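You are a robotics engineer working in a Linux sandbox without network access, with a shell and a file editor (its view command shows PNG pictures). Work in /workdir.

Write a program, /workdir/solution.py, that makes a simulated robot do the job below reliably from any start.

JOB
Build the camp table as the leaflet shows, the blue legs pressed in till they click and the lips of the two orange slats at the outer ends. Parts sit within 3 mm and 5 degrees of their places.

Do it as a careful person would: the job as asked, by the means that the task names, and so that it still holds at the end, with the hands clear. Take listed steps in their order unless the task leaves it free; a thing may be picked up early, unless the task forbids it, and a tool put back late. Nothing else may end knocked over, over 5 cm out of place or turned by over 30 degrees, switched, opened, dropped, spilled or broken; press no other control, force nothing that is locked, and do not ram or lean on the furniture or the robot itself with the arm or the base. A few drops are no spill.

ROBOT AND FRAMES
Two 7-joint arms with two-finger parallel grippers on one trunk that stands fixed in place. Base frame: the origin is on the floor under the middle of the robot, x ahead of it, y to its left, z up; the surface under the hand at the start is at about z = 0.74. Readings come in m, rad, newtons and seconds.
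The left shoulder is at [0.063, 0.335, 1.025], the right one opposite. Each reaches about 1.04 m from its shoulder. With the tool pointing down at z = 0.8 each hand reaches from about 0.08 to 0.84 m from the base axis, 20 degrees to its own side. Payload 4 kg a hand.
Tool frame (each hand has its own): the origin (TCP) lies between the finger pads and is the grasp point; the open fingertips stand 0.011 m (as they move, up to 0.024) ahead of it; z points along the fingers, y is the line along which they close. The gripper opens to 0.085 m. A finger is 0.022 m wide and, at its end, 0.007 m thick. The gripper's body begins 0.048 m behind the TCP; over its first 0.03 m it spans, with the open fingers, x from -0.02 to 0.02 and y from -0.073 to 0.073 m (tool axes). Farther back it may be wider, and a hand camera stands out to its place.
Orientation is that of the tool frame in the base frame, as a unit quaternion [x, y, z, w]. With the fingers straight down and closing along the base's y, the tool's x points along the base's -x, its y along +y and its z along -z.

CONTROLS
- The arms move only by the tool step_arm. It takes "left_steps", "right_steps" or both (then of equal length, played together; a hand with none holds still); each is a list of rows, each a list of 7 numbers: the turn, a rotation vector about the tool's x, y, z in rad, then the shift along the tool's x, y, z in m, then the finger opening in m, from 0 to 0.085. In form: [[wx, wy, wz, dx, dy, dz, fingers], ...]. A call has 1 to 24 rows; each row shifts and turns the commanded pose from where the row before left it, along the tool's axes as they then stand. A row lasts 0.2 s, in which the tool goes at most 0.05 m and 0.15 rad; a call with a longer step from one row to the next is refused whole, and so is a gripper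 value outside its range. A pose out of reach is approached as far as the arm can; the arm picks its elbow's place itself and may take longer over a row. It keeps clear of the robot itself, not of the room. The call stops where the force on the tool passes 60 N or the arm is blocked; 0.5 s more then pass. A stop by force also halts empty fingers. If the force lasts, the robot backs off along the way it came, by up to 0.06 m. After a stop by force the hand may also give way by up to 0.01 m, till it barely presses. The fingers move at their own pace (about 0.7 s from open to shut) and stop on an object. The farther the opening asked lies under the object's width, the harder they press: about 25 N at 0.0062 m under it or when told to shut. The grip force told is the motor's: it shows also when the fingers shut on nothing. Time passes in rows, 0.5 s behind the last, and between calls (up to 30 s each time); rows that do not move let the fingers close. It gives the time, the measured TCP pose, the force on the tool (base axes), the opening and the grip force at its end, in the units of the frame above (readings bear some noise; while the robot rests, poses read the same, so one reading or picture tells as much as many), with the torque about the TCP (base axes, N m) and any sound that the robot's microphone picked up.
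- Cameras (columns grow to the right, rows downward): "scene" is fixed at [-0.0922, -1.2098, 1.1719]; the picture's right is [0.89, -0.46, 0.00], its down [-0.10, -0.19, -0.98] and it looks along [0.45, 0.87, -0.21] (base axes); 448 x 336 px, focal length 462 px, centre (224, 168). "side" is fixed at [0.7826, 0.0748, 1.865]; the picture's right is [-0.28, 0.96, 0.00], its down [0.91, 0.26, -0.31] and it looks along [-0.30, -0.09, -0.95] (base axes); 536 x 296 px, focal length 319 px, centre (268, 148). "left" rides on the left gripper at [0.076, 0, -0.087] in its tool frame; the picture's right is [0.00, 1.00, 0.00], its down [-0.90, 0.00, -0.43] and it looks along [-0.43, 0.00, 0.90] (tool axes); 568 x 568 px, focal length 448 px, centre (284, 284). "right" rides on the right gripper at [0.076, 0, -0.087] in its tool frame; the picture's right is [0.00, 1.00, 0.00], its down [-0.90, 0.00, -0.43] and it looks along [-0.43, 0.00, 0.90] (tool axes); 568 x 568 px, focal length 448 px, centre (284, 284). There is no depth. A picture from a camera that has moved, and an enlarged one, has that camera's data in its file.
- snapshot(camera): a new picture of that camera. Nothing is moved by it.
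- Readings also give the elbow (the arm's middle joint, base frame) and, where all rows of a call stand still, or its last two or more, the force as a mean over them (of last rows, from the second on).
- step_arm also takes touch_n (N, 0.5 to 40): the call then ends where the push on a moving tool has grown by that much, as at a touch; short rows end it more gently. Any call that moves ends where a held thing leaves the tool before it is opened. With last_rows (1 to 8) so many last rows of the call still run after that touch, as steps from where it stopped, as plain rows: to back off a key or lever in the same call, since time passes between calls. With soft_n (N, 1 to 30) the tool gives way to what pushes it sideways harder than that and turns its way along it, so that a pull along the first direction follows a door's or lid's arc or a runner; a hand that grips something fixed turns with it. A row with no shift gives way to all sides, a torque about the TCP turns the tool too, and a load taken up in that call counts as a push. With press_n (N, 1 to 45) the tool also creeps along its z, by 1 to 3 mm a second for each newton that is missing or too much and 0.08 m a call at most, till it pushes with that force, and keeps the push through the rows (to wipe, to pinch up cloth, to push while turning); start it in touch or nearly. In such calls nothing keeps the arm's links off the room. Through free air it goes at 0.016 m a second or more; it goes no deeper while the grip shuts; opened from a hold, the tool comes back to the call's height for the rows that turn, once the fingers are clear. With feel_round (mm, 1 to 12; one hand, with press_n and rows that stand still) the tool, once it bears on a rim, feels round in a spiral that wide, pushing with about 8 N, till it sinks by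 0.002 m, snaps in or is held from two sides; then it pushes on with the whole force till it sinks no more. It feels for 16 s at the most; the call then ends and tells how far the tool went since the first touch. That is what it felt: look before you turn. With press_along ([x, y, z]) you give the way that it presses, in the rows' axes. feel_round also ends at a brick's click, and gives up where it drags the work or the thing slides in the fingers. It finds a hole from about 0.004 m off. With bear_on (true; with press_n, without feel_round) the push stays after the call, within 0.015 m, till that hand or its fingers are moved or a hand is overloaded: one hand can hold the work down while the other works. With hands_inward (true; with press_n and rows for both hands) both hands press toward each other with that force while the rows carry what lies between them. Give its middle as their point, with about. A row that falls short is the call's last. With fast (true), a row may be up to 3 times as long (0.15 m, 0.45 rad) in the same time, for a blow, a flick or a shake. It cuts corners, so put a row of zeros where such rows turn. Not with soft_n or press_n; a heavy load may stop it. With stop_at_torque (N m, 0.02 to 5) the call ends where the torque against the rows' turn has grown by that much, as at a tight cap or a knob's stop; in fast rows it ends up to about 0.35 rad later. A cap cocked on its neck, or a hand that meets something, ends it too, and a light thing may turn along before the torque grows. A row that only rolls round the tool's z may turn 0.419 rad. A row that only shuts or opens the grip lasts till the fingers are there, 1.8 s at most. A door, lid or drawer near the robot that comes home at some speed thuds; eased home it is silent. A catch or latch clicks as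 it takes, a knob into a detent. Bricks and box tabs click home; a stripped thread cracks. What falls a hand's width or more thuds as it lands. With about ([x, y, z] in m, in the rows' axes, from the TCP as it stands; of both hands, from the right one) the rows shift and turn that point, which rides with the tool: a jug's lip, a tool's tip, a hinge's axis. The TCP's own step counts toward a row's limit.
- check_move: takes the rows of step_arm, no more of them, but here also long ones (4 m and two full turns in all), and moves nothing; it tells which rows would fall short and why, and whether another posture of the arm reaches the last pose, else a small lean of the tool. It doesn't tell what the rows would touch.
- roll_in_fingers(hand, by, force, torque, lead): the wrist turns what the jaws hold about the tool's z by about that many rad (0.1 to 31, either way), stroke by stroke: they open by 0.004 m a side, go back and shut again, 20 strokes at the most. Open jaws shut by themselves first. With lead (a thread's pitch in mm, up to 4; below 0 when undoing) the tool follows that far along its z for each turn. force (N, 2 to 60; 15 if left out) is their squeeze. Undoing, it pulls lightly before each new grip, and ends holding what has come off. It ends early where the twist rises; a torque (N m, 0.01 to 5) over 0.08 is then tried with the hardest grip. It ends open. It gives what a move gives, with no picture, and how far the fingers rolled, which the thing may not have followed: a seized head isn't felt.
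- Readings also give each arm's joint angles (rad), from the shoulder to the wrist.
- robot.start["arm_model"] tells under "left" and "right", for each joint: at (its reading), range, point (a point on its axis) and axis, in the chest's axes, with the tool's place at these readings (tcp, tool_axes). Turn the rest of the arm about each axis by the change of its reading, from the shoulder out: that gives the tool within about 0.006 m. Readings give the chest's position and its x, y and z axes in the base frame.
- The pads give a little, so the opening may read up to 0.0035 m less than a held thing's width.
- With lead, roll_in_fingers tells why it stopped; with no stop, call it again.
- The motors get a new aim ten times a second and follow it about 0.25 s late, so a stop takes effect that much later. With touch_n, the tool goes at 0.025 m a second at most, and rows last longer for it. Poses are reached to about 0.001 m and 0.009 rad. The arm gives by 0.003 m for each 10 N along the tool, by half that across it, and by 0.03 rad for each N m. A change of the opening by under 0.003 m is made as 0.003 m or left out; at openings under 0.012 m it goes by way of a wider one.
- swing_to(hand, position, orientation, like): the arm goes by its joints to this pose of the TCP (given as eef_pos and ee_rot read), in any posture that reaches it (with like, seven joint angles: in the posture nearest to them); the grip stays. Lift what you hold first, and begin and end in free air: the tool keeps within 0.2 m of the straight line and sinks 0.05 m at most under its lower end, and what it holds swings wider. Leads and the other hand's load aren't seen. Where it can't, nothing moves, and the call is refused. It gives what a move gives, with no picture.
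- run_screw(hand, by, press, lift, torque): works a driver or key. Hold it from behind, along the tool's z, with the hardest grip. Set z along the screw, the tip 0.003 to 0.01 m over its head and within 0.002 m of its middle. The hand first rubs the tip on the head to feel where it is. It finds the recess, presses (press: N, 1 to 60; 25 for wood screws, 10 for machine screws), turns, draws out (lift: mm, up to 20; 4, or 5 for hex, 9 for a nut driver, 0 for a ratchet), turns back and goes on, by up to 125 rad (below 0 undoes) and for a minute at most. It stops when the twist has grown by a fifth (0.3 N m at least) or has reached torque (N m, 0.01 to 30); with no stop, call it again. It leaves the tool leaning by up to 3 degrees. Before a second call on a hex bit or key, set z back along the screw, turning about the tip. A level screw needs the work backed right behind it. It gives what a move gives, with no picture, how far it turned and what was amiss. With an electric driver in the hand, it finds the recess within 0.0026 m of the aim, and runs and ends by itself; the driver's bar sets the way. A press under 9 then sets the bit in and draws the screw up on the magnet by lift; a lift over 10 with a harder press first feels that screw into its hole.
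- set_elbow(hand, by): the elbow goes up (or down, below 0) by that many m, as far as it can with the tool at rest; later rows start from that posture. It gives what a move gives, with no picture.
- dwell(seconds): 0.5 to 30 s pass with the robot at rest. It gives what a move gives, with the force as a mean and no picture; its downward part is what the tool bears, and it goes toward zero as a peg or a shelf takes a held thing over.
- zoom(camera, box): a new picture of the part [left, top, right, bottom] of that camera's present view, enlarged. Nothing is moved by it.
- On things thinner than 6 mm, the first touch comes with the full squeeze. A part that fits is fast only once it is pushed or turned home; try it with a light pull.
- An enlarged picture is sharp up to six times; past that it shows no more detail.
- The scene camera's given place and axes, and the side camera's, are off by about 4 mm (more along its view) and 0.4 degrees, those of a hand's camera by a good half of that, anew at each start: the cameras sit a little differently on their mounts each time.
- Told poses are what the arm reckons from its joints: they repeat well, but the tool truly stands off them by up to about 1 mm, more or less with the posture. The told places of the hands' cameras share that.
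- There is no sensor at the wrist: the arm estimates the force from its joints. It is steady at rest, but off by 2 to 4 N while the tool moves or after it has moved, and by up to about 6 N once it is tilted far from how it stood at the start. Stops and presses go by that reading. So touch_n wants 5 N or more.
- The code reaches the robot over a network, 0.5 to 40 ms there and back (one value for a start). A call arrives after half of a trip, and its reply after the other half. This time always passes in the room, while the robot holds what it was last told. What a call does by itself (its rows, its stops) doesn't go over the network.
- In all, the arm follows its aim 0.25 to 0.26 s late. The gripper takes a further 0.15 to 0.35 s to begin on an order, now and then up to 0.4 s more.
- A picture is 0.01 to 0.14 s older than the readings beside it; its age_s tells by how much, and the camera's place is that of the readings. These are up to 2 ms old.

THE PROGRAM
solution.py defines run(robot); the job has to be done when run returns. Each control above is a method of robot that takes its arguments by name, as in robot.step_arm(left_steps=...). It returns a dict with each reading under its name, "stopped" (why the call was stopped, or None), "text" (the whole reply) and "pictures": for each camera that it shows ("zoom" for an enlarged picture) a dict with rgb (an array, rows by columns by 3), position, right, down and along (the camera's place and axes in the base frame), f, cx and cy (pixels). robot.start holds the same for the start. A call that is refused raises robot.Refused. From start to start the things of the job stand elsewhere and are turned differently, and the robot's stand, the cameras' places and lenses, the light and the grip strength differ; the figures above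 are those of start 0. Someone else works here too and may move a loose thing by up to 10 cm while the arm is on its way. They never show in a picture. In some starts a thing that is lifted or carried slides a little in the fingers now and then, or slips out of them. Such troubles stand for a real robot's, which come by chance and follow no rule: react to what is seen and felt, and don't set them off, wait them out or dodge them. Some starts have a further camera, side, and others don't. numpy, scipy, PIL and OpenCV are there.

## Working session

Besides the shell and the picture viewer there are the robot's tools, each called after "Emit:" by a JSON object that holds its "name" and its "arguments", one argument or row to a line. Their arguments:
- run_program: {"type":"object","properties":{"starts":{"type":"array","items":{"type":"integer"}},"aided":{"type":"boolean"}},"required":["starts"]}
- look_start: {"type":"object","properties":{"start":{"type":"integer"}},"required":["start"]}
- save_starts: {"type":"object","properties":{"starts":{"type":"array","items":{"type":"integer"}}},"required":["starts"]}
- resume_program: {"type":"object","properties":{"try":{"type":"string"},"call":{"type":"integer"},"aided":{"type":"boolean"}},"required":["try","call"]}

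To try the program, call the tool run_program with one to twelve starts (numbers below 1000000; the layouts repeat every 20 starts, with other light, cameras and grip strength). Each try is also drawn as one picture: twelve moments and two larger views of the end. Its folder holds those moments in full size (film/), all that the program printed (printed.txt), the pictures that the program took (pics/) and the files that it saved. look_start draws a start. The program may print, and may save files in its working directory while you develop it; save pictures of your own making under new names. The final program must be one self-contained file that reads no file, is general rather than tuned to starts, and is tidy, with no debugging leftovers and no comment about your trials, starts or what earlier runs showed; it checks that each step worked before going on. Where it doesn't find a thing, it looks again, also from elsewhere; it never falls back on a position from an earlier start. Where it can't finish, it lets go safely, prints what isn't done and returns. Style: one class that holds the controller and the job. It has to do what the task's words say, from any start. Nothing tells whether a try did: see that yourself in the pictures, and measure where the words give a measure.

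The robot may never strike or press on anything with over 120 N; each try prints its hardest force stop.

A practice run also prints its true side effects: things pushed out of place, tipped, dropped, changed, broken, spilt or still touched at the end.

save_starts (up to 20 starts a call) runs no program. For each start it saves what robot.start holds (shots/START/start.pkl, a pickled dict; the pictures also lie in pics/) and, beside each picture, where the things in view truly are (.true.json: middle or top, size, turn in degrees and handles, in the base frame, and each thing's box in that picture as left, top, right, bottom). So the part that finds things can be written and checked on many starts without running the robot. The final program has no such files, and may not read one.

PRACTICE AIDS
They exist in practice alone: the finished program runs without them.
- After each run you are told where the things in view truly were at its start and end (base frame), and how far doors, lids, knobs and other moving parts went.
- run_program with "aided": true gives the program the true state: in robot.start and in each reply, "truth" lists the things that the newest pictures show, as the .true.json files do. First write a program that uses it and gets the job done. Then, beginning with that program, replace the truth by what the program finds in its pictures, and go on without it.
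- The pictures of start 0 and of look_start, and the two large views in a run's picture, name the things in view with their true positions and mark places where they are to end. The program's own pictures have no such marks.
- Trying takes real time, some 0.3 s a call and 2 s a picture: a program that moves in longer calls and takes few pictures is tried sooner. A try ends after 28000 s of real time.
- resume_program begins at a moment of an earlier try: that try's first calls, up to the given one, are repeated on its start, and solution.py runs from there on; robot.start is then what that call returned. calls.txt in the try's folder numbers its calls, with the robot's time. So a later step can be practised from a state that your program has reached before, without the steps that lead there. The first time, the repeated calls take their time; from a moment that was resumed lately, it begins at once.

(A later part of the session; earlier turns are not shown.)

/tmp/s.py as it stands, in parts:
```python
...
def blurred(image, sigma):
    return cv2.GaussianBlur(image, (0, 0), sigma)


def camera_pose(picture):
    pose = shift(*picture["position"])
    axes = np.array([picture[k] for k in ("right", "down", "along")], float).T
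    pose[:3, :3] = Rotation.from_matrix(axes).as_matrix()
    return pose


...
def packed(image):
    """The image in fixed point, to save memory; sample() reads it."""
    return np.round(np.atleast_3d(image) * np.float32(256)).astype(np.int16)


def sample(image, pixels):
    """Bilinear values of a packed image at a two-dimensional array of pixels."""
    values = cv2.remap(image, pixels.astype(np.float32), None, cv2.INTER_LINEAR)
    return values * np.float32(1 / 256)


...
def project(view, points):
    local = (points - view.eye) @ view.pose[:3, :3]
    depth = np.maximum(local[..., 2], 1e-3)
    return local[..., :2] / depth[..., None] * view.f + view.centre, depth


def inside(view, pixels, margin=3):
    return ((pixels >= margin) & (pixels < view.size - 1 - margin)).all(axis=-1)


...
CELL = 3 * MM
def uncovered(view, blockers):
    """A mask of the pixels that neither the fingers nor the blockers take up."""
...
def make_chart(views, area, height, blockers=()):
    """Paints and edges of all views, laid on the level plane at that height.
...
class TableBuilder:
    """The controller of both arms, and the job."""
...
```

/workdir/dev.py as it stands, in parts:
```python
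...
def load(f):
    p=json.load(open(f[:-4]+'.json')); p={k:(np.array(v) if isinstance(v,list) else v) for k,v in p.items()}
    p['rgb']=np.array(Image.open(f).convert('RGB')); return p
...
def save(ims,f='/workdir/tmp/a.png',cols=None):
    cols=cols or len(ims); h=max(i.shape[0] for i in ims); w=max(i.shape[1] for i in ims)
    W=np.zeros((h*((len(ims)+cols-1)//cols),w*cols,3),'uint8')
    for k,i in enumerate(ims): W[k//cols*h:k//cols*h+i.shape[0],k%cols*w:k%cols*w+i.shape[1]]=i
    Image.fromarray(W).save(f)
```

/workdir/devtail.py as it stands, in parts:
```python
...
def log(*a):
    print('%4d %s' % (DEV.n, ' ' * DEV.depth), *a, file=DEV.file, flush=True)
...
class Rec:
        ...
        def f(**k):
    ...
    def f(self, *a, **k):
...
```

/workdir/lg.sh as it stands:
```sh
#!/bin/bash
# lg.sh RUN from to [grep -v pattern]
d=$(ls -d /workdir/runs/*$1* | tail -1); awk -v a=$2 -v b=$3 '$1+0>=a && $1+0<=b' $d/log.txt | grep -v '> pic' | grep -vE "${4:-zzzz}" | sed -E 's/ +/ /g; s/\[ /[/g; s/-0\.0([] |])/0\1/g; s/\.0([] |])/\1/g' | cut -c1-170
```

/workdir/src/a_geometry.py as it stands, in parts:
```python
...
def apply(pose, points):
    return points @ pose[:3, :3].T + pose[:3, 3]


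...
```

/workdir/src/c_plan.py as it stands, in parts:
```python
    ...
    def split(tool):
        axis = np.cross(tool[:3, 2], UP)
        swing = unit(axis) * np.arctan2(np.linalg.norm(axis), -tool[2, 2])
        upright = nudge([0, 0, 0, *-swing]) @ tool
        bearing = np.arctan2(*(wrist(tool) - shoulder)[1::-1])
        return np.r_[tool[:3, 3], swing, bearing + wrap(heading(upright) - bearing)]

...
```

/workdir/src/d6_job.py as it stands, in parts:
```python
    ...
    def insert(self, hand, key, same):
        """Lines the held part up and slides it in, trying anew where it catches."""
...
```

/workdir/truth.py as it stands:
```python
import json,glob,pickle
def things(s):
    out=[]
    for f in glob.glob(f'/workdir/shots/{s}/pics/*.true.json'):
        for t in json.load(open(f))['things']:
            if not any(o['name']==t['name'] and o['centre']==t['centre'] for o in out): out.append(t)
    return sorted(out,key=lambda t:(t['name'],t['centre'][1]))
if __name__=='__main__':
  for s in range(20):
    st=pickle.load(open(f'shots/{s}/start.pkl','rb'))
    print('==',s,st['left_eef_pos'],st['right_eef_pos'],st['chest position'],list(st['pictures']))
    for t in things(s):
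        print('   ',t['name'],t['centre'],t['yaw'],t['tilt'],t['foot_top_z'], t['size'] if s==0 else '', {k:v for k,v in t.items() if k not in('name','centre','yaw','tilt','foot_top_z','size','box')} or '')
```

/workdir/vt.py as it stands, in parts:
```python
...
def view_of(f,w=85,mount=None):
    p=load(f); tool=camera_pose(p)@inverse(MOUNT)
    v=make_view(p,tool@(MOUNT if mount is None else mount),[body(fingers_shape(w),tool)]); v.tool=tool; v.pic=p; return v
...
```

Emit:
{"name": "run_program", "arguments": {
  "starts": [85,88,93,94,95,98]
}}

```text
start 85: the program ran to its end; ended at 879 s after 708 calls; force stops 0; side effects: none; picture: runs/020_start85/film.png
truly, at the start (base frame, m): table spine middle [0.443, 0.098, 0.767], turned -122.0 degrees; black table skid middle [0.686, 0.357, 0.765], turned 112.0 degrees; pegged table rail middle [0.603, 0.09, 0.77], turned -90.0 degrees; black table skid middle [0.72, -0.241, 0.752], turned 15.0 degrees; pegged table rail middle [0.653, 0.09, 0.77], turned -90.0 degrees; bamboo slat middle [0.468, 0.495, 0.769], turned -90.0 degrees; bamboo slat middle [0.468, 0.427, 0.769], turned -90.0 degrees; bamboo slat middle [0.468, 0.359, 0.769], turned -90.0 degrees; bamboo slat middle [0.468, -0.091, 0.769], turned -90.0 degrees; bamboo slat middle [0.468, -0.159, 0.769], turned -90.0 degrees; orange edge slat middle [0.468, 0.291, 0.773], turned -90.0 degrees; orange edge slat middle [0.468, -0.227, 0.773], turned -90.0 degrees; blue table leg middle [0.383, -0.3, 0.813], turned -90.0 degrees; blue table leg middle [0.438, -0.3, 0.813], turned -90.0 degrees; blue table leg middle [0.493, -0.3, 0.813], turned -90.0 degrees; blue table leg middle [0.548, -0.3, 0.813], turned -90.0 degrees
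truly, at the end (base frame, m): table spine middle [0.45, 0.101, 0.767], turned -90.0 degrees; black table skid middle [0.451, 0.206, 0.767], turned 90.0 degrees; pegged table rail middle [0.381, 0.1, 0.854], turned -90.0 degrees; black table skid middle [0.45, -0.004, 0.767], turned 90.0 degrees; pegged table rail middle [0.521, 0.1, 0.854], turned -90.0 degrees; bamboo slat middle [0.451, 0.017, 0.863], turned -90.0 degrees; bamboo slat middle [0.452, 0.184, 0.863], turned -90.0 degrees; bamboo slat middle [0.451, 0.143, 0.863], turned -90.0 degrees; bamboo slat middle [0.451, 0.1, 0.863], turned -90.0 degrees; bamboo slat middle [0.451, 0.058, 0.863], turned -90.0 degrees; orange edge slat middle [0.451, 0.227, 0.868], turned 90.0 degrees; orange edge slat middle [0.451, -0.026, 0.868], turned -90.0 degrees; blue table leg middle [0.38, -0.004, 0.808], turned -30.0 degrees; blue table leg middle [0.381, 0.206, 0.808], turned -30.0 degrees; blue table leg middle [0.521, 0.206, 0.808], turned -1.0 degrees; slat rest middle [0.468, 0.393, 0.759], turned -90.0 degrees
the table is built

start 88: the program ran to its end; ended at 835 s after 667 calls; force stops 0; side effects: none; picture: runs/020_start88/film.png
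truly, at the start (base frame, m): table spine middle [0.359, -0.017, 0.767], turned -92.0 degrees; black table skid middle [0.541, 0.327, 0.767], turned -28.0 degrees; pegged table rail middle [0.504, -0.057, 0.77], turned -90.0 degrees; black table skid middle [0.608, -0.412, 0.763], turned -95.0 degrees; pegged table rail middle [0.54, -0.045, 0.77], turned 89.0 degrees; bamboo slat middle [0.366, 0.347, 0.769], turned -90.0 degrees; bamboo slat middle [0.366, 0.279, 0.769], turned -90.0 degrees; bamboo slat middle [0.367, 0.211, 0.769], turned -90.0 degrees; bamboo slat middle [0.37, -0.239, 0.769], turned -90.0 degrees; bamboo slat middle [0.37, -0.307, 0.769], turned -90.0 degrees; orange edge slat middle [0.367, 0.143, 0.773], turned -90.0 degrees; orange edge slat middle [0.371, -0.375, 0.773], turned -90.0 degrees; blue table leg middle [0.286, -0.448, 0.813], turned -90.0 degrees; blue table leg middle [0.341, -0.448, 0.813], turned -90.0 degrees; blue table leg middle [0.396, -0.448, 0.813], turned -90.0 degrees; blue table leg middle [0.451, -0.447, 0.813], turned -90.0 degrees
truly, at the end (base frame, m): table spine middle [0.371, -0.049, 0.767], turned -89.0 degrees; black table skid middle [0.372, -0.154, 0.767], turned -90.0 degrees; pegged table rail middle [0.442, -0.048, 0.854], turned -90.0 degrees; black table skid middle [0.371, 0.057, 0.767], turned -89.0 degrees; pegged table rail middle [0.301, -0.05, 0.854], turned 90.0 degrees; bamboo slat middle [0.372, -0.132, 0.863], turned -89.0 degrees; bamboo slat middle [0.371, 0.034, 0.863], turned -89.0 degrees; bamboo slat middle [0.371, -0.007, 0.863], turned -90.0 degrees; bamboo slat middle [0.372, -0.049, 0.863], turned -89.0 degrees; bamboo slat middle [0.372, -0.09, 0.863], turned -89.0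 degrees; orange edge slat middle [0.371, 0.077, 0.868], turned 91.0 degrees; orange edge slat middle [0.373, -0.175, 0.868], turned -90.0 degrees; blue table leg middle [0.302, -0.155, 0.808], turned -28.0 degrees; blue table leg middle [0.442, -0.154, 0.808], turned -29.0 degrees; blue table leg middle [0.441, 0.057, 0.808], turned 1.0 degrees; blue table leg middle [0.301, 0.056, 0.808], turned 1.0 degrees
the table is built

start 93: the program ran to its end; ended at 868 s after 694 calls; force stops 0; side effects: none; picture: runs/020_start93/film.png
truly, at the start (base frame, m): table spine middle [0.551, 0.105, 0.767], turned -108.0 degrees; black table skid middle [0.786, 0.41, 0.76], turned 54.0 degrees; pegged table rail middle [0.653, 0.09, 0.77], turned -90.0 degrees; black table skid middle [0.778, -0.208, 0.76], turned 130.0 degrees; pegged table rail middle [0.703, 0.09, 0.77], turned -90.0 degrees; bamboo slat middle [0.518, 0.495, 0.769], turned -90.0 degrees; bamboo slat middle [0.518, 0.427, 0.769], turned -90.0 degrees; bamboo slat middle [0.518, 0.359, 0.769], turned -90.0 degrees; bamboo slat middle [0.518, -0.091, 0.769], turned -90.0 degrees; bamboo slat middle [0.518, -0.159, 0.769], turned -90.0 degrees; orange edge slat middle [0.518, 0.291, 0.773], turned -90.0 degrees; orange edge slat middle [0.518, -0.227, 0.773], turned -90.0 degrees; blue table leg middle [0.433, -0.3, 0.813], turned -90.0 degrees; blue table leg middle [0.488, -0.3, 0.813], turned -90.0 degrees; blue table leg middle [0.543, -0.3, 0.813], turned -90.0 degrees; blue table leg middle [0.598, -0.3, 0.813], turned -90.0 degrees
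truly, at the end (base frame, m): table spine middle [0.496, 0.099, 0.767], turned -89.0 degrees; black table skid middle [0.497, -0.006, 0.767], turned 91.0 degrees; pegged table rail middle [0.426, 0.098, 0.854], turned -90.0 degrees; black table skid middle [0.495, 0.204, 0.767], turned 91.0 degrees; pegged table rail middle [0.566, 0.1, 0.854], turned -89.0 degrees; bamboo slat middle [0.497, 0.015, 0.863], turned -89.0 degrees; bamboo slat middle [0.495, 0.183, 0.863], turned -90.0 degrees; bamboo slat middle [0.496, 0.141, 0.863], turned -90.0 degrees; bamboo slat middle [0.496, 0.099, 0.863], turned -90.0 degrees; bamboo slat middle [0.496, 0.058, 0.863], turned -90.0 degrees; orange edge slat middle [0.495, 0.225, 0.868], turned 90.0 degrees; orange edge slat middle [0.497, -0.027, 0.868], turned -90.0 degrees; blue table leg middle [0.427, -0.006, 0.808], turned -59.0 degrees; blue table leg middle [0.567, -0.005, 0.808], turned -60.0 degrees; blue table leg middle [0.425, 0.204, 0.808], turned -29.0 degrees; blue table leg middle [0.565, 0.205, 0.808], turned -29.0 degrees
the table is built

start 94: the program ran to its end; ended at 777 s after 622 calls; force stops 0; side effects: none; picture: runs/020_start94/film.png
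truly, at the start (base frame, m): table spine middle [0.357, 0.01, 0.767], turned 150.0 degrees; black table skid middle [0.586, 0.277, 0.765], turned 90.0 degrees; pegged table rail middle [0.503, 0.04, 0.77], turned -90.0 degrees; black table skid middle [0.642, -0.264, 0.76], turned -66.0 degrees; pegged table rail middle [0.553, 0.04, 0.77], turned -90.0 degrees; bamboo slat middle [0.368, 0.445, 0.769], turned -90.0 degrees; bamboo slat middle [0.368, 0.377, 0.769], turned -90.0 degrees; bamboo slat middle [0.368, 0.309, 0.769], turned -90.0 degrees; bamboo slat middle [0.368, -0.141, 0.769], turned -90.0 degrees; bamboo slat middle [0.368, -0.209, 0.769], turned -90.0 degrees; orange edge slat middle [0.368, 0.241, 0.773], turned -90.0 degrees; orange edge slat middle [0.368, -0.277, 0.773], turned -90.0 degrees; blue table leg middle [0.283, -0.35, 0.813], turned -90.0 degrees; blue table leg middle [0.338, -0.35, 0.813], turned -90.0 degrees; blue table leg middle [0.393, -0.35, 0.813], turned -90.0 degrees; blue table leg middle [0.448, -0.35, 0.813], turned -90.0 degrees
truly, at the end (base frame, m): table spine middle [0.37, 0.048, 0.767], turned 90.0 degrees; black table skid middle [0.369, -0.057, 0.767], turned 90.0 degrees; pegged table rail middle [0.3, 0.048, 0.854], turned -90.0 degrees; black table skid middle [0.371, 0.153, 0.767], turned -90.0 degrees; pegged table rail middle [0.44, 0.048, 0.854], turned -90.0 degrees; bamboo slat middle [0.369, -0.035, 0.863], turned -90.0 degrees; bamboo slat middle [0.37, 0.132, 0.863], turned -90.0 degrees; bamboo slat middle [0.37, 0.09, 0.863], turned -90.0 degrees; bamboo slat middle [0.37, 0.048, 0.863], turned -91.0 degrees; bamboo slat middle [0.369, 0.006, 0.863], turned -91.0 degrees; orange edge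 slat middle [0.371, 0.174, 0.868], turned 90.0 degrees; orange edge slat middle [0.369, -0.078, 0.868], turned -90.0 degrees; blue table leg middle [0.299, -0.056, 0.808], turned -30.0 degrees; blue table leg middle [0.439, -0.058, 0.808], turned -61.0 degrees; blue table leg middle [0.301, 0.154, 0.808], turned -30.0 degrees; blue table leg middle [0.441, 0.153, 0.808], turned -31.0 degrees
the table is built

start 95: the program ran to its end; ended at 597 s after 286 calls; force stops 0; side effects: table spine on the floor; picture: runs/020_start95/film.png
truly, at the start (base frame, m): table spine middle [0.397, 0.033, 0.767], turned 83.0 degrees; black table skid middle [0.713, 0.27, 0.761], turned -82.0 degrees; pegged table rail middle [0.587, 0.007, 0.77], turned -90.0 degrees; black table skid middle [0.652, -0.381, 0.767], turned -169.0 degrees; pegged table rail middle [0.637, 0.007, 0.77], turned -90.0 degrees; bamboo slat middle [0.449, 0.411, 0.769], turned -90.0 degrees; bamboo slat middle [0.45, 0.343, 0.769], turned -90.0 degrees; bamboo slat middle [0.45, 0.275, 0.769], turned -90.0 degrees; bamboo slat middle [0.453, -0.175, 0.769], turned -90.0 degrees; bamboo slat middle [0.453, -0.243, 0.769], turned -90.0 degrees; orange edge slat middle [0.451, 0.207, 0.773], turned -90.0 degrees; orange edge slat middle [0.453, -0.311, 0.773], turned -90.0 degrees; blue table leg middle [0.369, -0.384, 0.813], turned -90.0 degrees; blue table leg middle [0.424, -0.384, 0.813], turned -90.0 degrees; blue table leg middle [0.479, -0.384, 0.813], turned -90.0 degrees; blue table leg middle [0.534, -0.383, 0.813], turned -90.0 degrees
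truly, at the end (base frame, m): table spine middle [0.467, 0.63, 0.012], turned 89.0 degrees; black table skid middle [0.713, 0.27, 0.761], turned -82.0 degrees; pegged table rail middle [0.587, 0.007, 0.77], turned -90.0 degrees; black table skid middle [0.652, -0.381, 0.767], turned -169.0 degrees; pegged table rail middle [0.637, 0.007, 0.77], turned -90.0 degrees; bamboo slat middle [0.449, 0.411, 0.769], turned -90.0 degrees; bamboo slat middle [0.45, 0.343, 0.769], turned -90.0 degrees; bamboo slat middle [0.45, 0.275, 0.769], turned -90.0 degrees; bamboo slat middle [0.453, -0.175, 0.769], turned -90.0 degrees; bamboo slat middle [0.453, -0.243, 0.769], turned -90.0 degrees; orange edge slat middle [0.451, 0.207, 0.773], turned -90.0 degrees; orange edge slat middle [0.453, -0.311, 0.773], turned -90.0 degrees; blue table leg middle [0.369, -0.384, 0.813], turned -90.0 degrees; blue table leg middle [0.424, -0.384, 0.813], turned -90.0 degrees; blue table leg middle [0.479, -0.384, 0.813], turned -90.0 degrees; blue table leg middle [0.534, -0.383, 0.813], turned -90.0 degrees
setback: the spine does not sit in its place
setback: no loose spine is found
setback: the spine is no longer where it was
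setback: no loose spine is found
not done: spine, skid, leg, rail, bamboo, orange

start 98: the program ran to its end; ended at 780 s after 633 calls; force stops 0; side effects: none; picture: runs/020_start98/film.png
truly, at the start (base frame, m): table spine middle [0.587, -0.041, 0.767], turned 64.0 degrees; black table skid middle [0.687, 0.317, 0.767], turned -5.0 degrees; pegged table rail middle [0.414, -0.033, 0.77], turned -113.0 degrees; black table skid middle [0.769, -0.384, 0.761], turned -112.0 degrees; pegged table rail middle [0.699, -0.045, 0.77], turned -89.0 degrees; bamboo slat middle [0.51, 0.358, 0.769], turned -89.0 degrees; bamboo slat middle [0.511, 0.29, 0.769], turned -89.0 degrees; bamboo slat middle [0.511, 0.222, 0.769], turned -89.0 degrees; bamboo slat middle [0.515, -0.228, 0.769], turned -89.0 degrees; bamboo slat middle [0.516, -0.296, 0.769], turned -89.0 degrees; orange edge slat middle [0.512, 0.154, 0.773], turned -89.0 degrees; orange edge slat middle [0.517, -0.364, 0.773], turned -89.0 degrees; blue table leg middle [0.432, -0.438, 0.813], turned -89.0 degrees; blue table leg middle [0.487, -0.437, 0.813], turned -89.0 degrees; blue table leg middle [0.542, -0.437, 0.813], turned -89.0 degrees; blue table leg middle [0.597, -0.436, 0.813], turned -89.0 degrees
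truly, at the end (base frame, m): table spine middle [0.584, -0.035, 0.767], turned 90.0 degrees; black table skid middle [0.584, 0.071, 0.767], turned -89.0 degrees; pegged table rail middle [0.515, -0.036, 0.854], turned -90.0 degrees; black table skid middle [0.584, -0.14, 0.767], turned -89.0 degrees; pegged table rail middle [0.654, -0.034, 0.854], turned -90.0 degrees; bamboo slat middle [0.584, -0.119, 0.863], turned 91.0 degrees; bamboo slat middle [0.585, 0.049, 0.863], turned -89.0 degrees; bamboo slat middle [0.585, 0.007, 0.863], turned -89.0 degrees; bamboo slat middle [0.584, -0.035, 0.863], turned -89.0 degrees; bamboo slat middle [0.584, -0.076, 0.863], turned -89.0 degrees; orange edge slat middle [0.583, 0.092, 0.868], turned 91.0 degrees; orange edge slat middle [0.585, -0.161, 0.868], turned -90.0 degrees; blue table leg middle [0.514, -0.141, 0.808], turned -29.0 degrees; blue table leg middle [0.654, -0.139, 0.808], turned -59.0 degrees; blue table leg middle [0.514, 0.07, 0.808], turned -59.0 degrees; blue table leg middle [0.654, 0.071, 0.808], turned -59.0 degrees
the table is built
```

```bash
cd /workdir && ./lg.sh 020_start95 28 75 'sfit|weight' | cut -c1-170 | grep -vE 'fit (bamboo|orange|leg|rail|skid)' | head -70; for s in 85 88 93 94 98; do echo $s; ./lg.sh 020_start$s 0 2000 | grep -E 'SETBACK|square_up|END|SHORT|REFUSED' | cut -c1-160; done
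```

```text
 29 > l 7 [640.6 238.8 1100.2|180 -25.1 0] F [-0.8 0.1 -1.3] w 85.1 q7 -0.62 
 32 > l 7 [510.7 458.9 1099.7|180 -25.2 0] F [-0.1 -1.2 -0.3] w 85.1 q7 0.05 
 34 find_parts 10 items 
 35 > l 6 [360.6 519.3 1020.3|179.9 0 17.2] F [0.1 0. -1.7] w 85.1 q7 -0.09 
 36 > r 11 [500.3 -119.8 1099.2|179.8 -24.8 0.1] F [-1.1 -2. 2. ] w 85.1 q7 -0.86 
 39 > r 9 [740.4 -360.8 1100|180 -24.8 0] F [0.5 0.1 2.5] w 85.1 q7 -0.17 
 42 > r 8 [439.4 -320.8 1099.3|179.7 -25.2 0] F [-2.2 -1. 1.7] w 85.1 q7 0.17 
 45 > r 8 [500.3 -600.7 1098.7|-180 -25 -0.1] F [1. 0.1 0.9] w 85.1 q7 0.72 
 48 > r 6 [360.4 -520.8 1019.8|179.9 -0.4 -17.4] F [-1. -0.5 1.8] w 85.1 q7 0.21 
 49 > l 11 [499.7 121.1 1099.6|179.9 -25.2 0] F [0. -0.5 -2. ] w 85.1 q7 -1.01 
 52 > l 7 [740 120.4 1099.4|180 -25 0] F [1.7 -0.5 -1.3] w 85.1 q7 -0.64 
 55 set_elbow [0.09, 0.83, -0.88, 0.72, 0.88, 1.42, -0.64] left [364.8 309. 1314. ]
 55 > l 0 [739.9 120.8 1099.6|180 -25.1 0] F [0.9 -0.3 -0.5] w 85.1 q7 -0.64 
 56 > l 8 [720.2 399.2 1100.2|180 -25.1 0] F [0.6 0.9 -1.5] w 85.1 q7 -0.27 
 59 set_elbow [-0.34, 0.58, -0.42, 1.02, 0.24, 1.14, -0.02] left [275.1 411.2 1378. ]
 59 > l 0 [720 399.2 1100.6|-179.9 -25.1 0] F [0.8 1. -0.8] w 85.1 q7 -0.02 
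 60 > l 10 [360.8 480 1100.3|180 -25.1 0] F [0.4 0.3 -0.4] w 85.1 q7 0.90 
 62 find_parts 18 items 
 62 orange[453.3 -310.7 769.3|0.8 0.3 -179.7] orange[450.6 207.4 768.2|0.4 0.2 -179.7] bamboo[453.1 -242.9 769.9|-0.1 -0.1 0.3] bamboo[452.7 -174.7 770|0.2 -0.2 0.3] leg[
 62 mat [424.5 142.6 755.3|0 0 0.3] ['[708.9 -145.3 740|0 0 3.3]']
 62 fill (spine,0) t=116 clock=119
 62 take left spine[398 33.4 767.3|0.1 0.3 82.9] way[0 0 13.6|180 0 180]64 
 63 > l 17 [398.3 34.1 890.2|179.9 0.1 -97.3] F [0. 0.9 0.1] w 64.3 q7 0.40 
 65 fit spine v1 [397.7 34.2 766.9|-0.2 0.1 82.9] d [-0.3 0.9 -0.4] 0.3 n421 s0.70 
 66 > l 2 [397.6 34.9 820.3|179.8 0 -97.3] F [0.6 -0.9 -0.8] w 64.3 q7 0.32 
 68 fit spine v1 [398 34.6 766.5|0 -0.2 82.9] d [0.3 0.3 -0.4] 0.3 n398 s0.66 
 68 fit spine v2 [397.9 34.4 766.7|-0.1 -0.1 82.9] d [-0.1 -0.2 0.2] 0.1 n816 s0.66 
 68 fit spine v2 [397.9 34.4 766.8|-0.2 -0.1 82.9] d [0. -0. 0.1] 0.1 n815 s0.66 
 68 fit spine v2 [398 34.4 766.8|89.5 -0.1 82.9] d [0.1 -0. 0.1] 0.4 n751 s0.53 
 69 > l 1 [397.8 34.5 811.7|179.9 -0.1 -97.3] F [1.4 -0.2 0.3] w 64.3 q7 0.30 
 70 > l 4 [398.2 35.1 779.9|179.8 0 -97.3] F [0.7 -0.1 -0.2] w 64.3 q7 0.26 
 71 > l 1 [398.2 35.2 779.9|-180 0 -97.3] F [0.4 -0.3 -0.2] w 44.2 q7 0.26 
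 71 take = True
 72 > l 3 [398.5 35.4 810.2|-180 0 -97.3] F [0.9 -0.9 -0.9] w 44.2 q7 0.30 
 72 set_down left [450 606.5 767.3|0 0 -89.7] 
 73 > l 24 [441.9 518.9 830.3|-179.6 -0.1 61.4] F [1. -0.4 -2.3] w 44.2 q7 -0.77 
 74 > l 4 [450.7 606.9 830.6|179.8 0.1 90.3] F [-0.1 0.6 -1.1] w 44.2 q7 -0.98 
 75 > l 1 [450.4 607 811.6|179.8 0 90.2] F [0.3 -0.8 -1.8] w 44.2 q7 -1.00 
85
 191 square_up 
 292 square_up 
 708 END t=665
88
 667 END t=678
93
 284 square_up 
 694 END t=660
94
 622 END t=620
98
 633 END t=615
```

View /workdir/runs/020_start95/film.png

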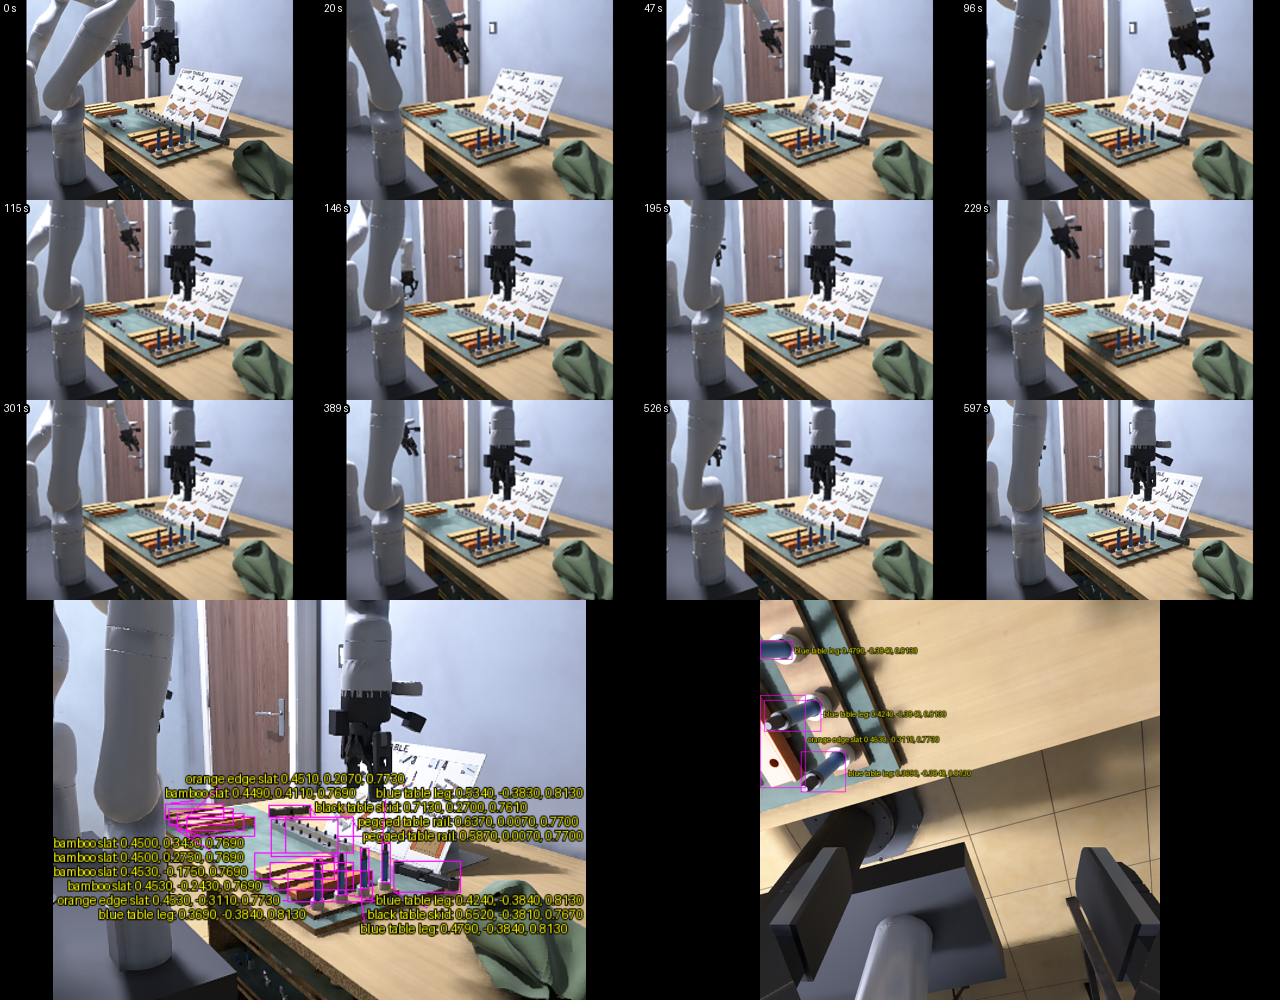

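```bash
cd /workdir && cat tmp/ex.py; cat vt.py | head -80; ls runs | wc -l; du -sh runs; df -h . | tail -1
```

```text
import sys; sys.path.insert(0,"/workdir")
from replay import *
import resource
for r in sys.argv[1:]:
    t=time.time(); DEV.n=0; DEV.depth=0
    m=Mock(rundir(r),999); DEV.file=open('/workdir/tmp/replay_%s.txt'%r,'w'); b=TableBuilder(Rec(m))
    try: b.explore()
    except Done: print('wanted more views')
    T=true_parts('x_start'+r.split('start')[1]); out=[]
    for p in T:
        c=[q for q in b.parts if q.kind==p.kind]
        q=min(c,key=lambda q:distance(q.pose,p.pose)) if c else None
        out.append(p.kind[:2]+('%.1f/%.1f'%(np.hypot(*(q.pose-p.pose)[:2,3])*1000,(q.pose-p.pose)[2,3]*1000) if q else ' MISSING'))
    print(r,'t%.0f'%(time.time()-t),'MB',resource.getrusage(0).ru_maxrss//1000,' '.join(out),[round(p.pose[2,2],2) for p in b.parts if p.kind=='skid'],flush=True)
import sys,glob,json,time,types,numpy as np,cv2
from dev import load,save
from truth import things
import os
src=open(os.environ['SRC']).read().split('# ---- dev only')[0] if os.environ.get('SRC') else ''.join(open(f).read() for f in sorted(glob.glob('/workdir/src/*.py')))
exec(compile(src,'sol','exec'),globals())
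np.set_printoptions(suppress=True,linewidth=200,precision=3)
MOUNT=np.eye(4); MOUNT[:3,3]=[.076,0,-.087]
def draw(view,bodies,others=(),scale=1,crop=None,col=(255,0,0),im=None,gamma=.7):
    if im is None: im=cv2.resize((255*(view.rgb/255)**gamma).astype('uint8'),None,fx=scale,fy=scale,interpolation=cv2.INTER_CUBIC)
    for b in bodies:
        t=outline(view,[b],[o for o in list(bodies)+list(others) if o is not b],b.pose)
        for u in t.pixels:
            x,y=np.round((u+.5)*scale-.5).astype(int); im[y:y+(2 if scale>1 else 1),x:x+(2 if scale>1 else 1)]=col
    return im
a_=np.arcsin(.430); MOUNT[:3,:3]=np.array([[0,1,0],[-np.cos(a_),0,-np.sin(a_)],[-np.sin(a_),0,np.cos(a_)]]).T
def view_of(f,w=85,mount=None):
    p=load(f); tool=camera_pose(p)@inverse(MOUNT)
    v=make_view(p,tool@(MOUNT if mount is None else mount),[body(fingers_shape(w),tool)]); v.tool=tool; v.pic=p; return v
def mask_of(v):
    u=np.stack(np.meshgrid(np.arange(0,568,2),np.arange(0,568,2)),-1).reshape(-1,2)
    d=np.c_[(u-v.centre)/v.f,np.ones(len(u))]@v.pose[:3,:3].T
    return cv2.resize(hidden(v.eye+d,v.eye,solids_of(v.cover)).reshape(284,284).astype('uint8'),(568,568),interpolation=0)
def survey(d):
    fs=[f for f in sorted(glob.glob(f'/workdir/runs/{d}/pics/*.png')) if f.endswith(('left.png','right.png')) and '/000_' not in f]
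    out=[]
    for h in HANDS:
        F=[f for f in fs if f.endswith(h+'.png')]; V=[view_of(f) for f in F]; W=[]
        for v in V:
            u=types.SimpleNamespace(**v.__dict__); u.pose=MOUNT; u.eye=MOUNT[:3,3]; u.cover=[]; W.append(u)
        r=fit([body(pads_shape(85.1),np.eye(4))],W,[1.5,1.5,2.5,.25,.25,.25],MOUNT)
        M=inverse(r.motion)@MOUNT
        out+=[view_of(f,85,M) for f in F]
    return out
RUNS=['005_start%d'%s for s in(20,21,24,27,28,29)]+['010_start%d'%s for s in(42,43,45,50,53,57,58,59)]
def true_parts(d):
    out=[]
    for t in things(int(d.split('start')[1])%20):
        k=[k for k in SHAPES if k in t['name']][0]
        yaw=t['yaw']+(90 if k in('skid','bamboo','orange') else 0); c=np.array(t['centre'])
        if t['tilt']<45: c[2]-={'rail':.006,'orange':.0045,'leg':.0485}.get(k,0)
        out.append(SimpleNamespace(kind=k,shape=SHAPES[k],pose=shift(*c)@turn('z',yaw*DEG),tilt=t['tilt']))
    return out
59
1.9G	runs
/dev/vda        252G  3.6G   78G   5% /
```

```bash
cd /workdir && cat replay.py | head -60; ls runs; for r in runs/*; do [ -f $r/log.txt ] && echo $r $(grep -m1 '  mat ' $r/log.txt | cut -c1-90); done
```

```text
"""replay.py RUN upto [from] : replays a recorded run offline; draws overlays of fits in calls from..upto"""
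import sys,pickle,glob
sys.path.insert(0,'/workdir')
import os
if not os.environ.get('NEW') and len(sys.argv)>1 and glob.glob('/workdir/runs/*%s*'%sys.argv[1]): os.environ['SRC']=sorted(glob.glob('/workdir/runs/*%s*'%sys.argv[1]))[-1]+'/solution.py'
from vt import *
exec(open('/workdir/devtail.py').read())
class Done(BaseException): pass
class Mock:
    class Refused(Exception): pass
    def __init__(s,d,upto):
        s.d=d; s.rec=pickle.load(open(d+'/rec.pkl','rb')); s.start=s.rec[0][2]; s.i=0; s.n=0; s.upto=upto
        s.files=sorted([f for f in glob.glob(d+'/pics/*.png') if '/000_' not in f],key=lambda f:int(f.split('/')[-1].split('_')[0]))
    def __getattr__(s,name):
        def f(**k):
            s.i+=1
            if s.n>=s.upto or s.i>=len(s.rec): raise Done
            nm,kk,r=s.rec[s.i]
            if nm!=name: print('diverged at',s.n,nm,name); raise Done
            if isinstance(r,str): raise s.Refused(r)
            s.n+=1; r=dict(r)
            if name=='snapshot': r['pictures']={k['camera']:load(s.files.pop(0))}
            return r
        return f
def rundir(x): return sorted(glob.glob('/workdir/runs/*%s*'%x))[-1]
def replay(d,upto,hook=None):
    if hook: DEV.hook=hook
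    try: run(Mock(rundir(d),upto),'/workdir/tmp/replay_%s.txt'%d)
    except Done: pass
    return DEV.b
002_start0
003_start0
004_start0
005_start20
005_start21
005_start22
005_start23
005_start24
005_start25
005_start26
005_start27
005_start28
005_start29
006_start16
007_start16
008_start16
009_start16
010_start42
010_start43
010_start45
010_start50
010_start53
010_start57
010_start58
010_start59
011_start60
012_start60
013_start60
014_start60
014_start65
015_start60
015_start65
016_start61
016_start62
016_start64
016_start66
016_start67
016_start68
017_start69
017_start70
017_start71
017_start72
017_start73
018_start69
018_start70
018_start71
018_start72
019_start80
019_start81
019_start82
019_start84
019_start86
019_start87
020_start85
020_start88
020_start93
020_start94
020_start95
020_start98
runs/006_start16
runs/007_start16
runs/008_start16
runs/009_start16
runs/010_start42
runs/010_start43
runs/010_start45
runs/010_start50
runs/010_start53
runs/010_start57
runs/010_start58
runs/010_start59
runs/011_start60
runs/012_start60 39 mat [455.3 -7.6 755.8|0.0 -0.0 0.1] ['[651.2 -9.5 740.0|-0.0 -0.0 0.0]']
runs/013_start60 23 mat [459.4 -7.8 755.7|0.0 -0.0 0.1] ['[651.2 -9.5 740.0|0.0 -0.0 0.2]']
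runs/014_start60 23 mat [459.5 -9.0 755.4|-0.0 -0.0 0.1] ['[651.0 -9.6 740.0|0.0 -0.0 0.1]']
runs/014_start65 23 mat [508.1 90.1 755.1|-0.0 0.0 0.0] ['[734.2 70.6 740.0|0.0 0.0 -0.4]']
runs/015_start60 23 mat [455.2 -8.7 755.8|0.0 -0.0 0.1] ['[651.3 -9.5 740.0|0.0 -0.0 0.2]']
runs/015_start65 23 mat [507.8 90.1 754.7|-0.0 0.0 0.1] ['[733.9 70.5 740.0|0.0 0.0 -0.4]']
runs/016_start61 23 mat [603.7 7.2 755.5|-0.0 -0.0 -0.4] ['[813.7 30.9 740.0|0.0 -0.0 5.3]']
runs/016_start62 23 mat [488.8 14.8 755.6|0.0 -0.0 0.5] ['[723.5 -126.8 740.0|-0.0 0.0 1.6]']
runs/016_start64 41 mat [566.2 -71.8 755.2|-0.0 -0.0 -0.2] ['[800.2 -71.1 740.0|0.0 -0.0 -8.9]']
runs/016_start66 23 mat [597.9 101.4 755.1|-0.0 -0.0 1.3] ['[823.2 130.1 740.0|0.0 -0.0 -3.0]']
runs/016_start67 41 mat [445.3 23.3 754.8|-0.0 -0.0 -1.4] ['[653.7 21.7 740.0|-0.0 0.0 1.7]']
runs/016_start68
runs/017_start69
runs/017_start70
runs/017_start71
runs/017_start72
runs/017_start73
runs/018_start69 34 mat [403.6 50.9 754.9|-0.0 -0.0 -1.7] ['[650.6 68.3 740.0|0.0 -0.0 -3.0]']
runs/018_start70 34 mat [593.9 -23.3 755.3|-0.0 -0.0 -1.5] ['[832.3 -10.4 740.0|-0.0 -0.0 12.5]']
runs/018_start71 34 mat [619.4 54.9 755.4|-0.0 0.0 -0.1] ['[849.5 77.0 740.0|-0.0 -0.0 6.3]']
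runs/018_start72 34 mat [504.5 -55.4 755.2|0.0 -0.0 -1.8] ['[742.8 22.7 740.0|-0.0 -0.0 -1.0]']
runs/019_start80 35 mat [460.1 -9.0 754.9|0.0 -0.0 -0.0] ['[651.1 -10.2 740.0|-0.0 -0.0 -0.1]']
runs/019_start81 34 mat [603.9 8.0 754.8|-0.0 -0.0 -0.4] ['[814.2 30.5 740.0|0.0 -0.0 5.2]']
runs/019_start82 34 mat [489.1 14.2 755.4|0.0 -0.0 0.3] ['[723.2 -127.8 740.0|-0.0 -0.0 1.5]']
runs/019_start84 34 mat [565.7 -71.8 755.1|-0.0 -0.0 -0.2] ['[800.0 -70.7 740.0|-0.0 -0.0 -8.7]']
runs/019_start86 35 mat [597.5 101.9 755.8|-0.0 -0.0 1.3] ['[822.4 130.8 740.0|-0.0 -0.0 -3.1]']
runs/019_start87 35 mat [446.2 23.7 754.9|-0.0 -0.0 -1.6] ['[653.5 21.4 740.0|-0.0 -0.0 1.7]']
runs/020_start85 35 mat [508.2 90.5 755.4|-0.0 -0.0 -0.1] ['[734.0 71.9 740.0|-0.0 -0.0 -0.7]']
runs/020_start88 35 mat [406.5 -56.0 755.2|0.0 -0.0 0.4] ['[618.0 -139.4 740.0|0.0 -0.0 7.4]']
runs/020_start93 34 mat [556.3 89.9 754.9|-0.0 -0.0 0.1] ['[768.0 84.6 740.0|0.0 0.0 -0.3]']
runs/020_start94 35 mat [406.3 39.1 754.6|0.0 -0.0 0.0] ['[642.9 35.8 740.0|0.0 0.0 -3.3]']
runs/020_start95 62 mat [424.5 142.6 755.3|-0.0 -0.0 0.3] ['[708.9 -145.3 740.0|-0.0 -0.0 3.3]']
runs/020_start98 34 mat [554.2 -45.0 755.4|-0.0 -0.0 0.5] ['[757.6 -100.5 740.0|-0.0 -0.0 4.0]']
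```

```bash
cd /workdir && cat > tmp/surv.py <<'E'
import sys,os; sys.path.insert(0,"/workdir"); os.environ['NEW']='1'
from vt import *
def first_views(r,n=10):
    fs=[f for f in sorted(glob.glob(f'/workdir/runs/{r}/pics/*.png'),key=lambda f:int(f.split('/')[-1].split('_')[0])) if f.endswith(('left.png','right.png')) and '/000_' not in f][:n]
    return [view_of(f) for f in fs]
def ortho(views,area,h):
    size=[int((b-a)/CELL) for a,b in (area[:2],area[2:])]
    x,y=np.meshgrid(*(lo+np.arange(n)*CELL for lo,n in zip(area[::2],size))); tot=1e-3; im=0
    for v in views:
        px=project(v,np.dstack([x,y,np.full_like(x,h)]))[0].astype(np.float32)
        w=(sample(packed(uncovered(v,[])),px)*inside(v,px))[...,None]
        im=im+w*cv2.remap(np.float32(v.rgb),px,None,cv2.INTER_LINEAR); tot=tot+w
    return (im/tot).astype('uint8')
E
cat > tmp/m1.py <<'E'
from surv import *
out=[]
for r,n in (('020_start95',10),('020_start95',18)):
    V=first_views(r,n); c=make_chart(V,TableBuilder.AREA,.755)
    out+=[ortho(V,TableBuilder.AREA,.755),np.dstack([c.layers['mat']*255]*3).astype('uint8')]
from PIL import Image
Image.fromarray(np.hstack(out)).save('/workdir/tmp/a.png')
E
cd tmp && python m1.py
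```

```text
(no output)
```

View /workdir/tmp/a.png

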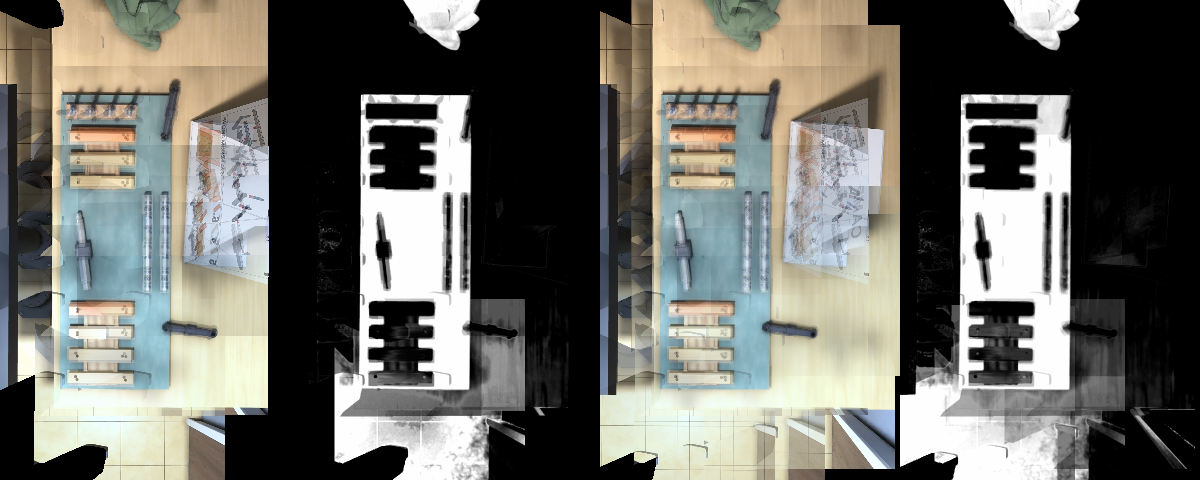

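```bash
cd /workdir/tmp && cat > m2.py <<'E'
from surv import *
from PIL import Image
V=first_views('020_start95',18)
ims=[]
for i in (5,8,9,17):
    v=V[i]; ims.append(np.vstack([cv2.resize(v.rgb,(300,300)),np.dstack([cv2.resize(v.paints['mat'][...,0].clip(0,255).astype('uint8'),(300,300))]*3)]))
    red, green, blue = np.moveaxis(np.log(blurred(np.float32(v.rgb), 1.0) + 4), 2, 0)
    warmth, tint = red - blue, green - (red + blue) / 2
    mat = (warmth > -0.35) & (warmth < 0.08) & (tint > 0.05)
    print(i,mat.mean(),np.median(warmth[mat]),np.median(tint[mat]))
    for name,p in dict(mat=(.45,.17,.755),mat2=(.6,.3,.755),table=(.5,.48,.74),table2=(.7,.4,.74),floor=(.45,.62,.755)).items():
        u=project(v,np.array([p]))[0][0]
        if inside(v,u): a,b=int(u[1]),int(u[0]); print('   ',name,v.rgb[a,b],'%.2f %.2f'%(warmth[a,b],tint[a,b]))
Image.fromarray(np.hstack(ims)).save('a.png')
E
python m2.py
```

```text
5 0.27263935727038285 -0.31432414 0.08980203
    mat [100 131 141] -0.33 0.09
    mat2 [180 231 246] -0.31 0.09
    table [255 255 255] 0.00 0.00
    table2 [255 255 243] 0.05 0.03
8 0.22480038682801032 -0.311558 0.08710122
    mat [100 131 142] -0.34 0.09
    mat2 [169 217 231] -0.31 0.09
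    table [ 95 111 136] -0.34 -0.03
    table2 [247 255 228] 0.08 0.07
9 0.22659814520928387 -0.024297714 0.07365632
    mat2 [123 160 171] -0.32 0.09
    table [237 252 226] 0.04 0.08
    table2 [193 184 154] 0.22 0.06
    floor [58 55 51] 0.11 0.01
17 0.2692174171791311 -0.007762432 0.07774091
    mat2 [147 190 204] -0.32 0.09
    table [232 245 218] 0.06 0.08
    floor [229 236 213] 0.07 0.06
```

```bash
cd /workdir/tmp && cat > m3.py <<'E'
from surv import *
import pickle,re
LEAF=pickle.load(open('leaf.pkl','rb'))
runs=[os.path.basename(r) for r in sorted(glob.glob('/workdir/runs/*')) if os.path.basename(r)[:3] in('005','010','016','017','018','019','020')]
seen=set()
for r in runs:
    s=int(r.split('start')[1])
    if s in seen: continue
    seen.add(s)
    n=10 if r>='018' else 8
    fs=[f for f in sorted(glob.glob(f'/workdir/runs/{r}/pics/*.png'),key=lambda f:int(f.split('/')[-1].split('_')[0])) if f.endswith(('left.png','right.png')) and '/000_' not in f][:n]
    m=LEAF[s%20][0]; out={'left':[],'right':[]}
    g=np.stack(np.meshgrid(np.arange(-.15,.15,.005),np.arange(-.42,.42,.005),[0]),-1).reshape(-1,3)
    free=g[(np.abs(g[:,1])<.13)&(g[:,0]<.05)|(g[:,0]>.075)&(np.abs(g[:,1])>.17)]
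    for f in fs:
        p=load(f); v=SimpleNamespace(pose=camera_pose(p),f=p['f'],centre=np.array([p['cx'],p['cy']]),size=np.array([568,568])); v.eye=v.pose[:3,3]
        u=project(v,apply(m,free))[0]; u=u[inside(v,u)&(u[:,1]<330)].astype(int)
        if len(u)<150: continue
        c=np.log(blurred(np.float32(p['rgb']),1)+4)[u[:,1],u[:,0]]
        w,t=c[:,0]-c[:,2],c[:,1]-(c[:,0]+c[:,2])/2
        out['left' if f.endswith('left.png') else 'right'].append((np.median(w),np.median(t),np.exp(np.median(c[:,1]))))
    print(s,*[h[0]+' w[%.2f %.2f] t[%.2f %.2f] g[%3.0f %3.0f]'%tuple(np.c_[np.min(o,0),np.max(o,0)].ravel()) for h,o in out.items() if o])
E
python m3.py
```

```text
20 l w[-0.10 -0.10] t[0.11 0.11] g[159 171] r w[-0.09 -0.09] t[0.10 0.10] g[209 209]
21 l w[-0.07 -0.06] t[0.09 0.09] g[123 180] r w[-0.13 -0.12] t[0.08 0.09] g[178 181]
22 l w[-0.06 -0.05] t[0.10 0.10] g[132 133] r w[-0.09 -0.09] t[0.10 0.10] g[162 162]
23 l w[-0.21 -0.20] t[0.09 0.10] g[152 168]
24 l w[-0.14 -0.13] t[0.07 0.07] g[133 164] r w[-0.07 -0.06] t[0.08 0.10] g[138 201]
25 l w[-0.02 -0.01] t[0.07 0.08] g[145 197] r w[-0.03 -0.03] t[0.09 0.09] g[148 148]
26 l w[-0.23 -0.22] t[0.08 0.08] g[141 156]
27 l w[-0.10 -0.10] t[0.09 0.09] g[143 147] r w[-0.11 -0.11] t[0.08 0.08] g[175 175]
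28 l w[-0.07 -0.07] t[0.11 0.12] g[109 168] r w[-0.03 -0.03] t[0.11 0.11] g[178 178]
29 l w[-0.06 -0.06] t[0.07 0.08] g[141 156] r w[-0.10 -0.10] t[0.08 0.08] g[167 167]
42 l w[-0.03 -0.03] t[0.08 0.09] g[165 177] r w[-0.11 -0.11] t[0.08 0.08] g[169 169]
43 l w[-0.02 -0.01] t[0.08 0.09] g[152 192] r w[-0.07 -0.07] t[0.08 0.08] g[193 200]
45 l w[-0.17 -0.17] t[0.09 0.10] g[167 195] r w[-0.08 -0.08] t[0.08 0.08] g[181 181]
50 l w[-0.02 -0.01] t[0.07 0.08] g[103 174] r w[-0.08 -0.07] t[0.08 0.09] g[175 202]
53 l w[-0.06 -0.05] t[0.09 0.10] g[147 181] r w[-0.10 -0.09] t[0.07 0.07] g[149 162]
57 l w[-0.12 -0.11] t[0.09 0.09] g[159 172] r w[-0.13 -0.12] t[0.08 0.08] g[155 159]
58 l w[-0.10 -0.10] t[0.09 0.09] g[110 156] r w[-0.12 -0.10] t[0.08 0.10] g[139 182]
59 l w[-0.14 -0.13] t[0.11 0.12] g[138 160] r w[-0.14 -0.14] t[0.09 0.09] g[162 162]
61 l w[-0.14 -0.14] t[0.09 0.10] g[152 177] r w[-0.15 -0.14] t[0.09 0.10] g[174 195]
62 l w[-0.04 -0.04] t[0.11 0.13] g[105 209] r w[-0.03 -0.02] t[0.10 0.11] g[149 185]
64 l w[-0.21 -0.20] t[0.08 0.09] g[183 186] r w[-0.22 -0.19] t[0.09 0.10] g[149 189]
66 l w[-0.04 -0.03] t[0.06 0.07] g[148 170] r w[-0.10 -0.08] t[0.08 0.08] g[138 148]
67 l w[-0.17 -0.17] t[0.09 0.10] g[129 188] r w[-0.09 -0.08] t[0.07 0.08] g[166 189]
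68 l w[-0.16 -0.15] t[0.10 0.11] g[132 173] r w[-0.16 -0.15] t[0.10 0.11] g[152 167]
69 l w[-0.11 -0.10] t[0.09 0.10] g[185 195] r w[-0.13 -0.12] t[0.09 0.10] g[155 168]
70 l w[-0.02 -0.02] t[0.09 0.09] g[170 190] r w[-0.07 -0.06] t[0.09 0.10] g[166 191]
71 l w[-0.13 -0.12] t[0.08 0.09] g[140 183] r w[-0.13 -0.11] t[0.09 0.10] g[171 192]
72 l w[-0.05 -0.05] t[0.07 0.08] g[137 198] r w[-0.05 -0.03] t[0.08 0.09] g[121 191]
73 l w[-0.12 -0.10] t[0.09 0.11] g[124 179] r w[-0.08 -0.07] t[0.10 0.10] g[152 182]
80 l w[-0.14 -0.13] t[0.08 0.09] g[141 174] r w[-0.16 -0.15] t[0.09 0.10] g[149 170]
81 l w[-0.12 -0.10] t[0.09 0.10] g[147 184] r w[-0.14 -0.13] t[0.07 0.08] g[157 185]
82 l w[-0.13 -0.11] t[0.10 0.11] g[ 95 233] r w[-0.09 -0.07] t[0.09 0.11] g[132 184]
84 l w[-0.04 -0.03] t[0.09 0.09] g[176 214] r w[-0.09 -0.07] t[0.09 0.11] g[116 182]
86 l w[-0.10 -0.09] t[0.08 0.09] g[131 195] r w[-0.06 -0.04] t[0.08 0.08] g[162 174]
87 l w[0.01 0.02] t[0.09 0.09] g[118 173] r w[-0.06 -0.05] t[0.10 0.10] g[151 168]
85 l w[-0.05 -0.03] t[0.10 0.12] g[123 169] r w[-0.02 -0.01] t[0.11 0.12] g[151 166]
88 l w[-0.04 -0.04] t[0.09 0.09] g[146 182] r w[-0.15 -0.13] t[0.11 0.11] g[139 154]
93 l w[-0.14 -0.12] t[0.09 0.11] g[107 150] r w[-0.12 -0.11] t[0.09 0.10] g[155 188]
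94 l w[-0.05 -0.05] t[0.10 0.10] g[128 166] r w[-0.01 0.00] t[0.09 0.10] g[186 198]
95 l w[-0.34 -0.32] t[0.09 0.10] g[ 91 218] r w[-0.18 -0.16] t[0.07 0.08] g[146 201]
98 l w[-0.15 -0.14] t[0.09 0.10] g[129 171] r w[-0.23 -0.20] t[0.08 0.10] g[131 191]
```

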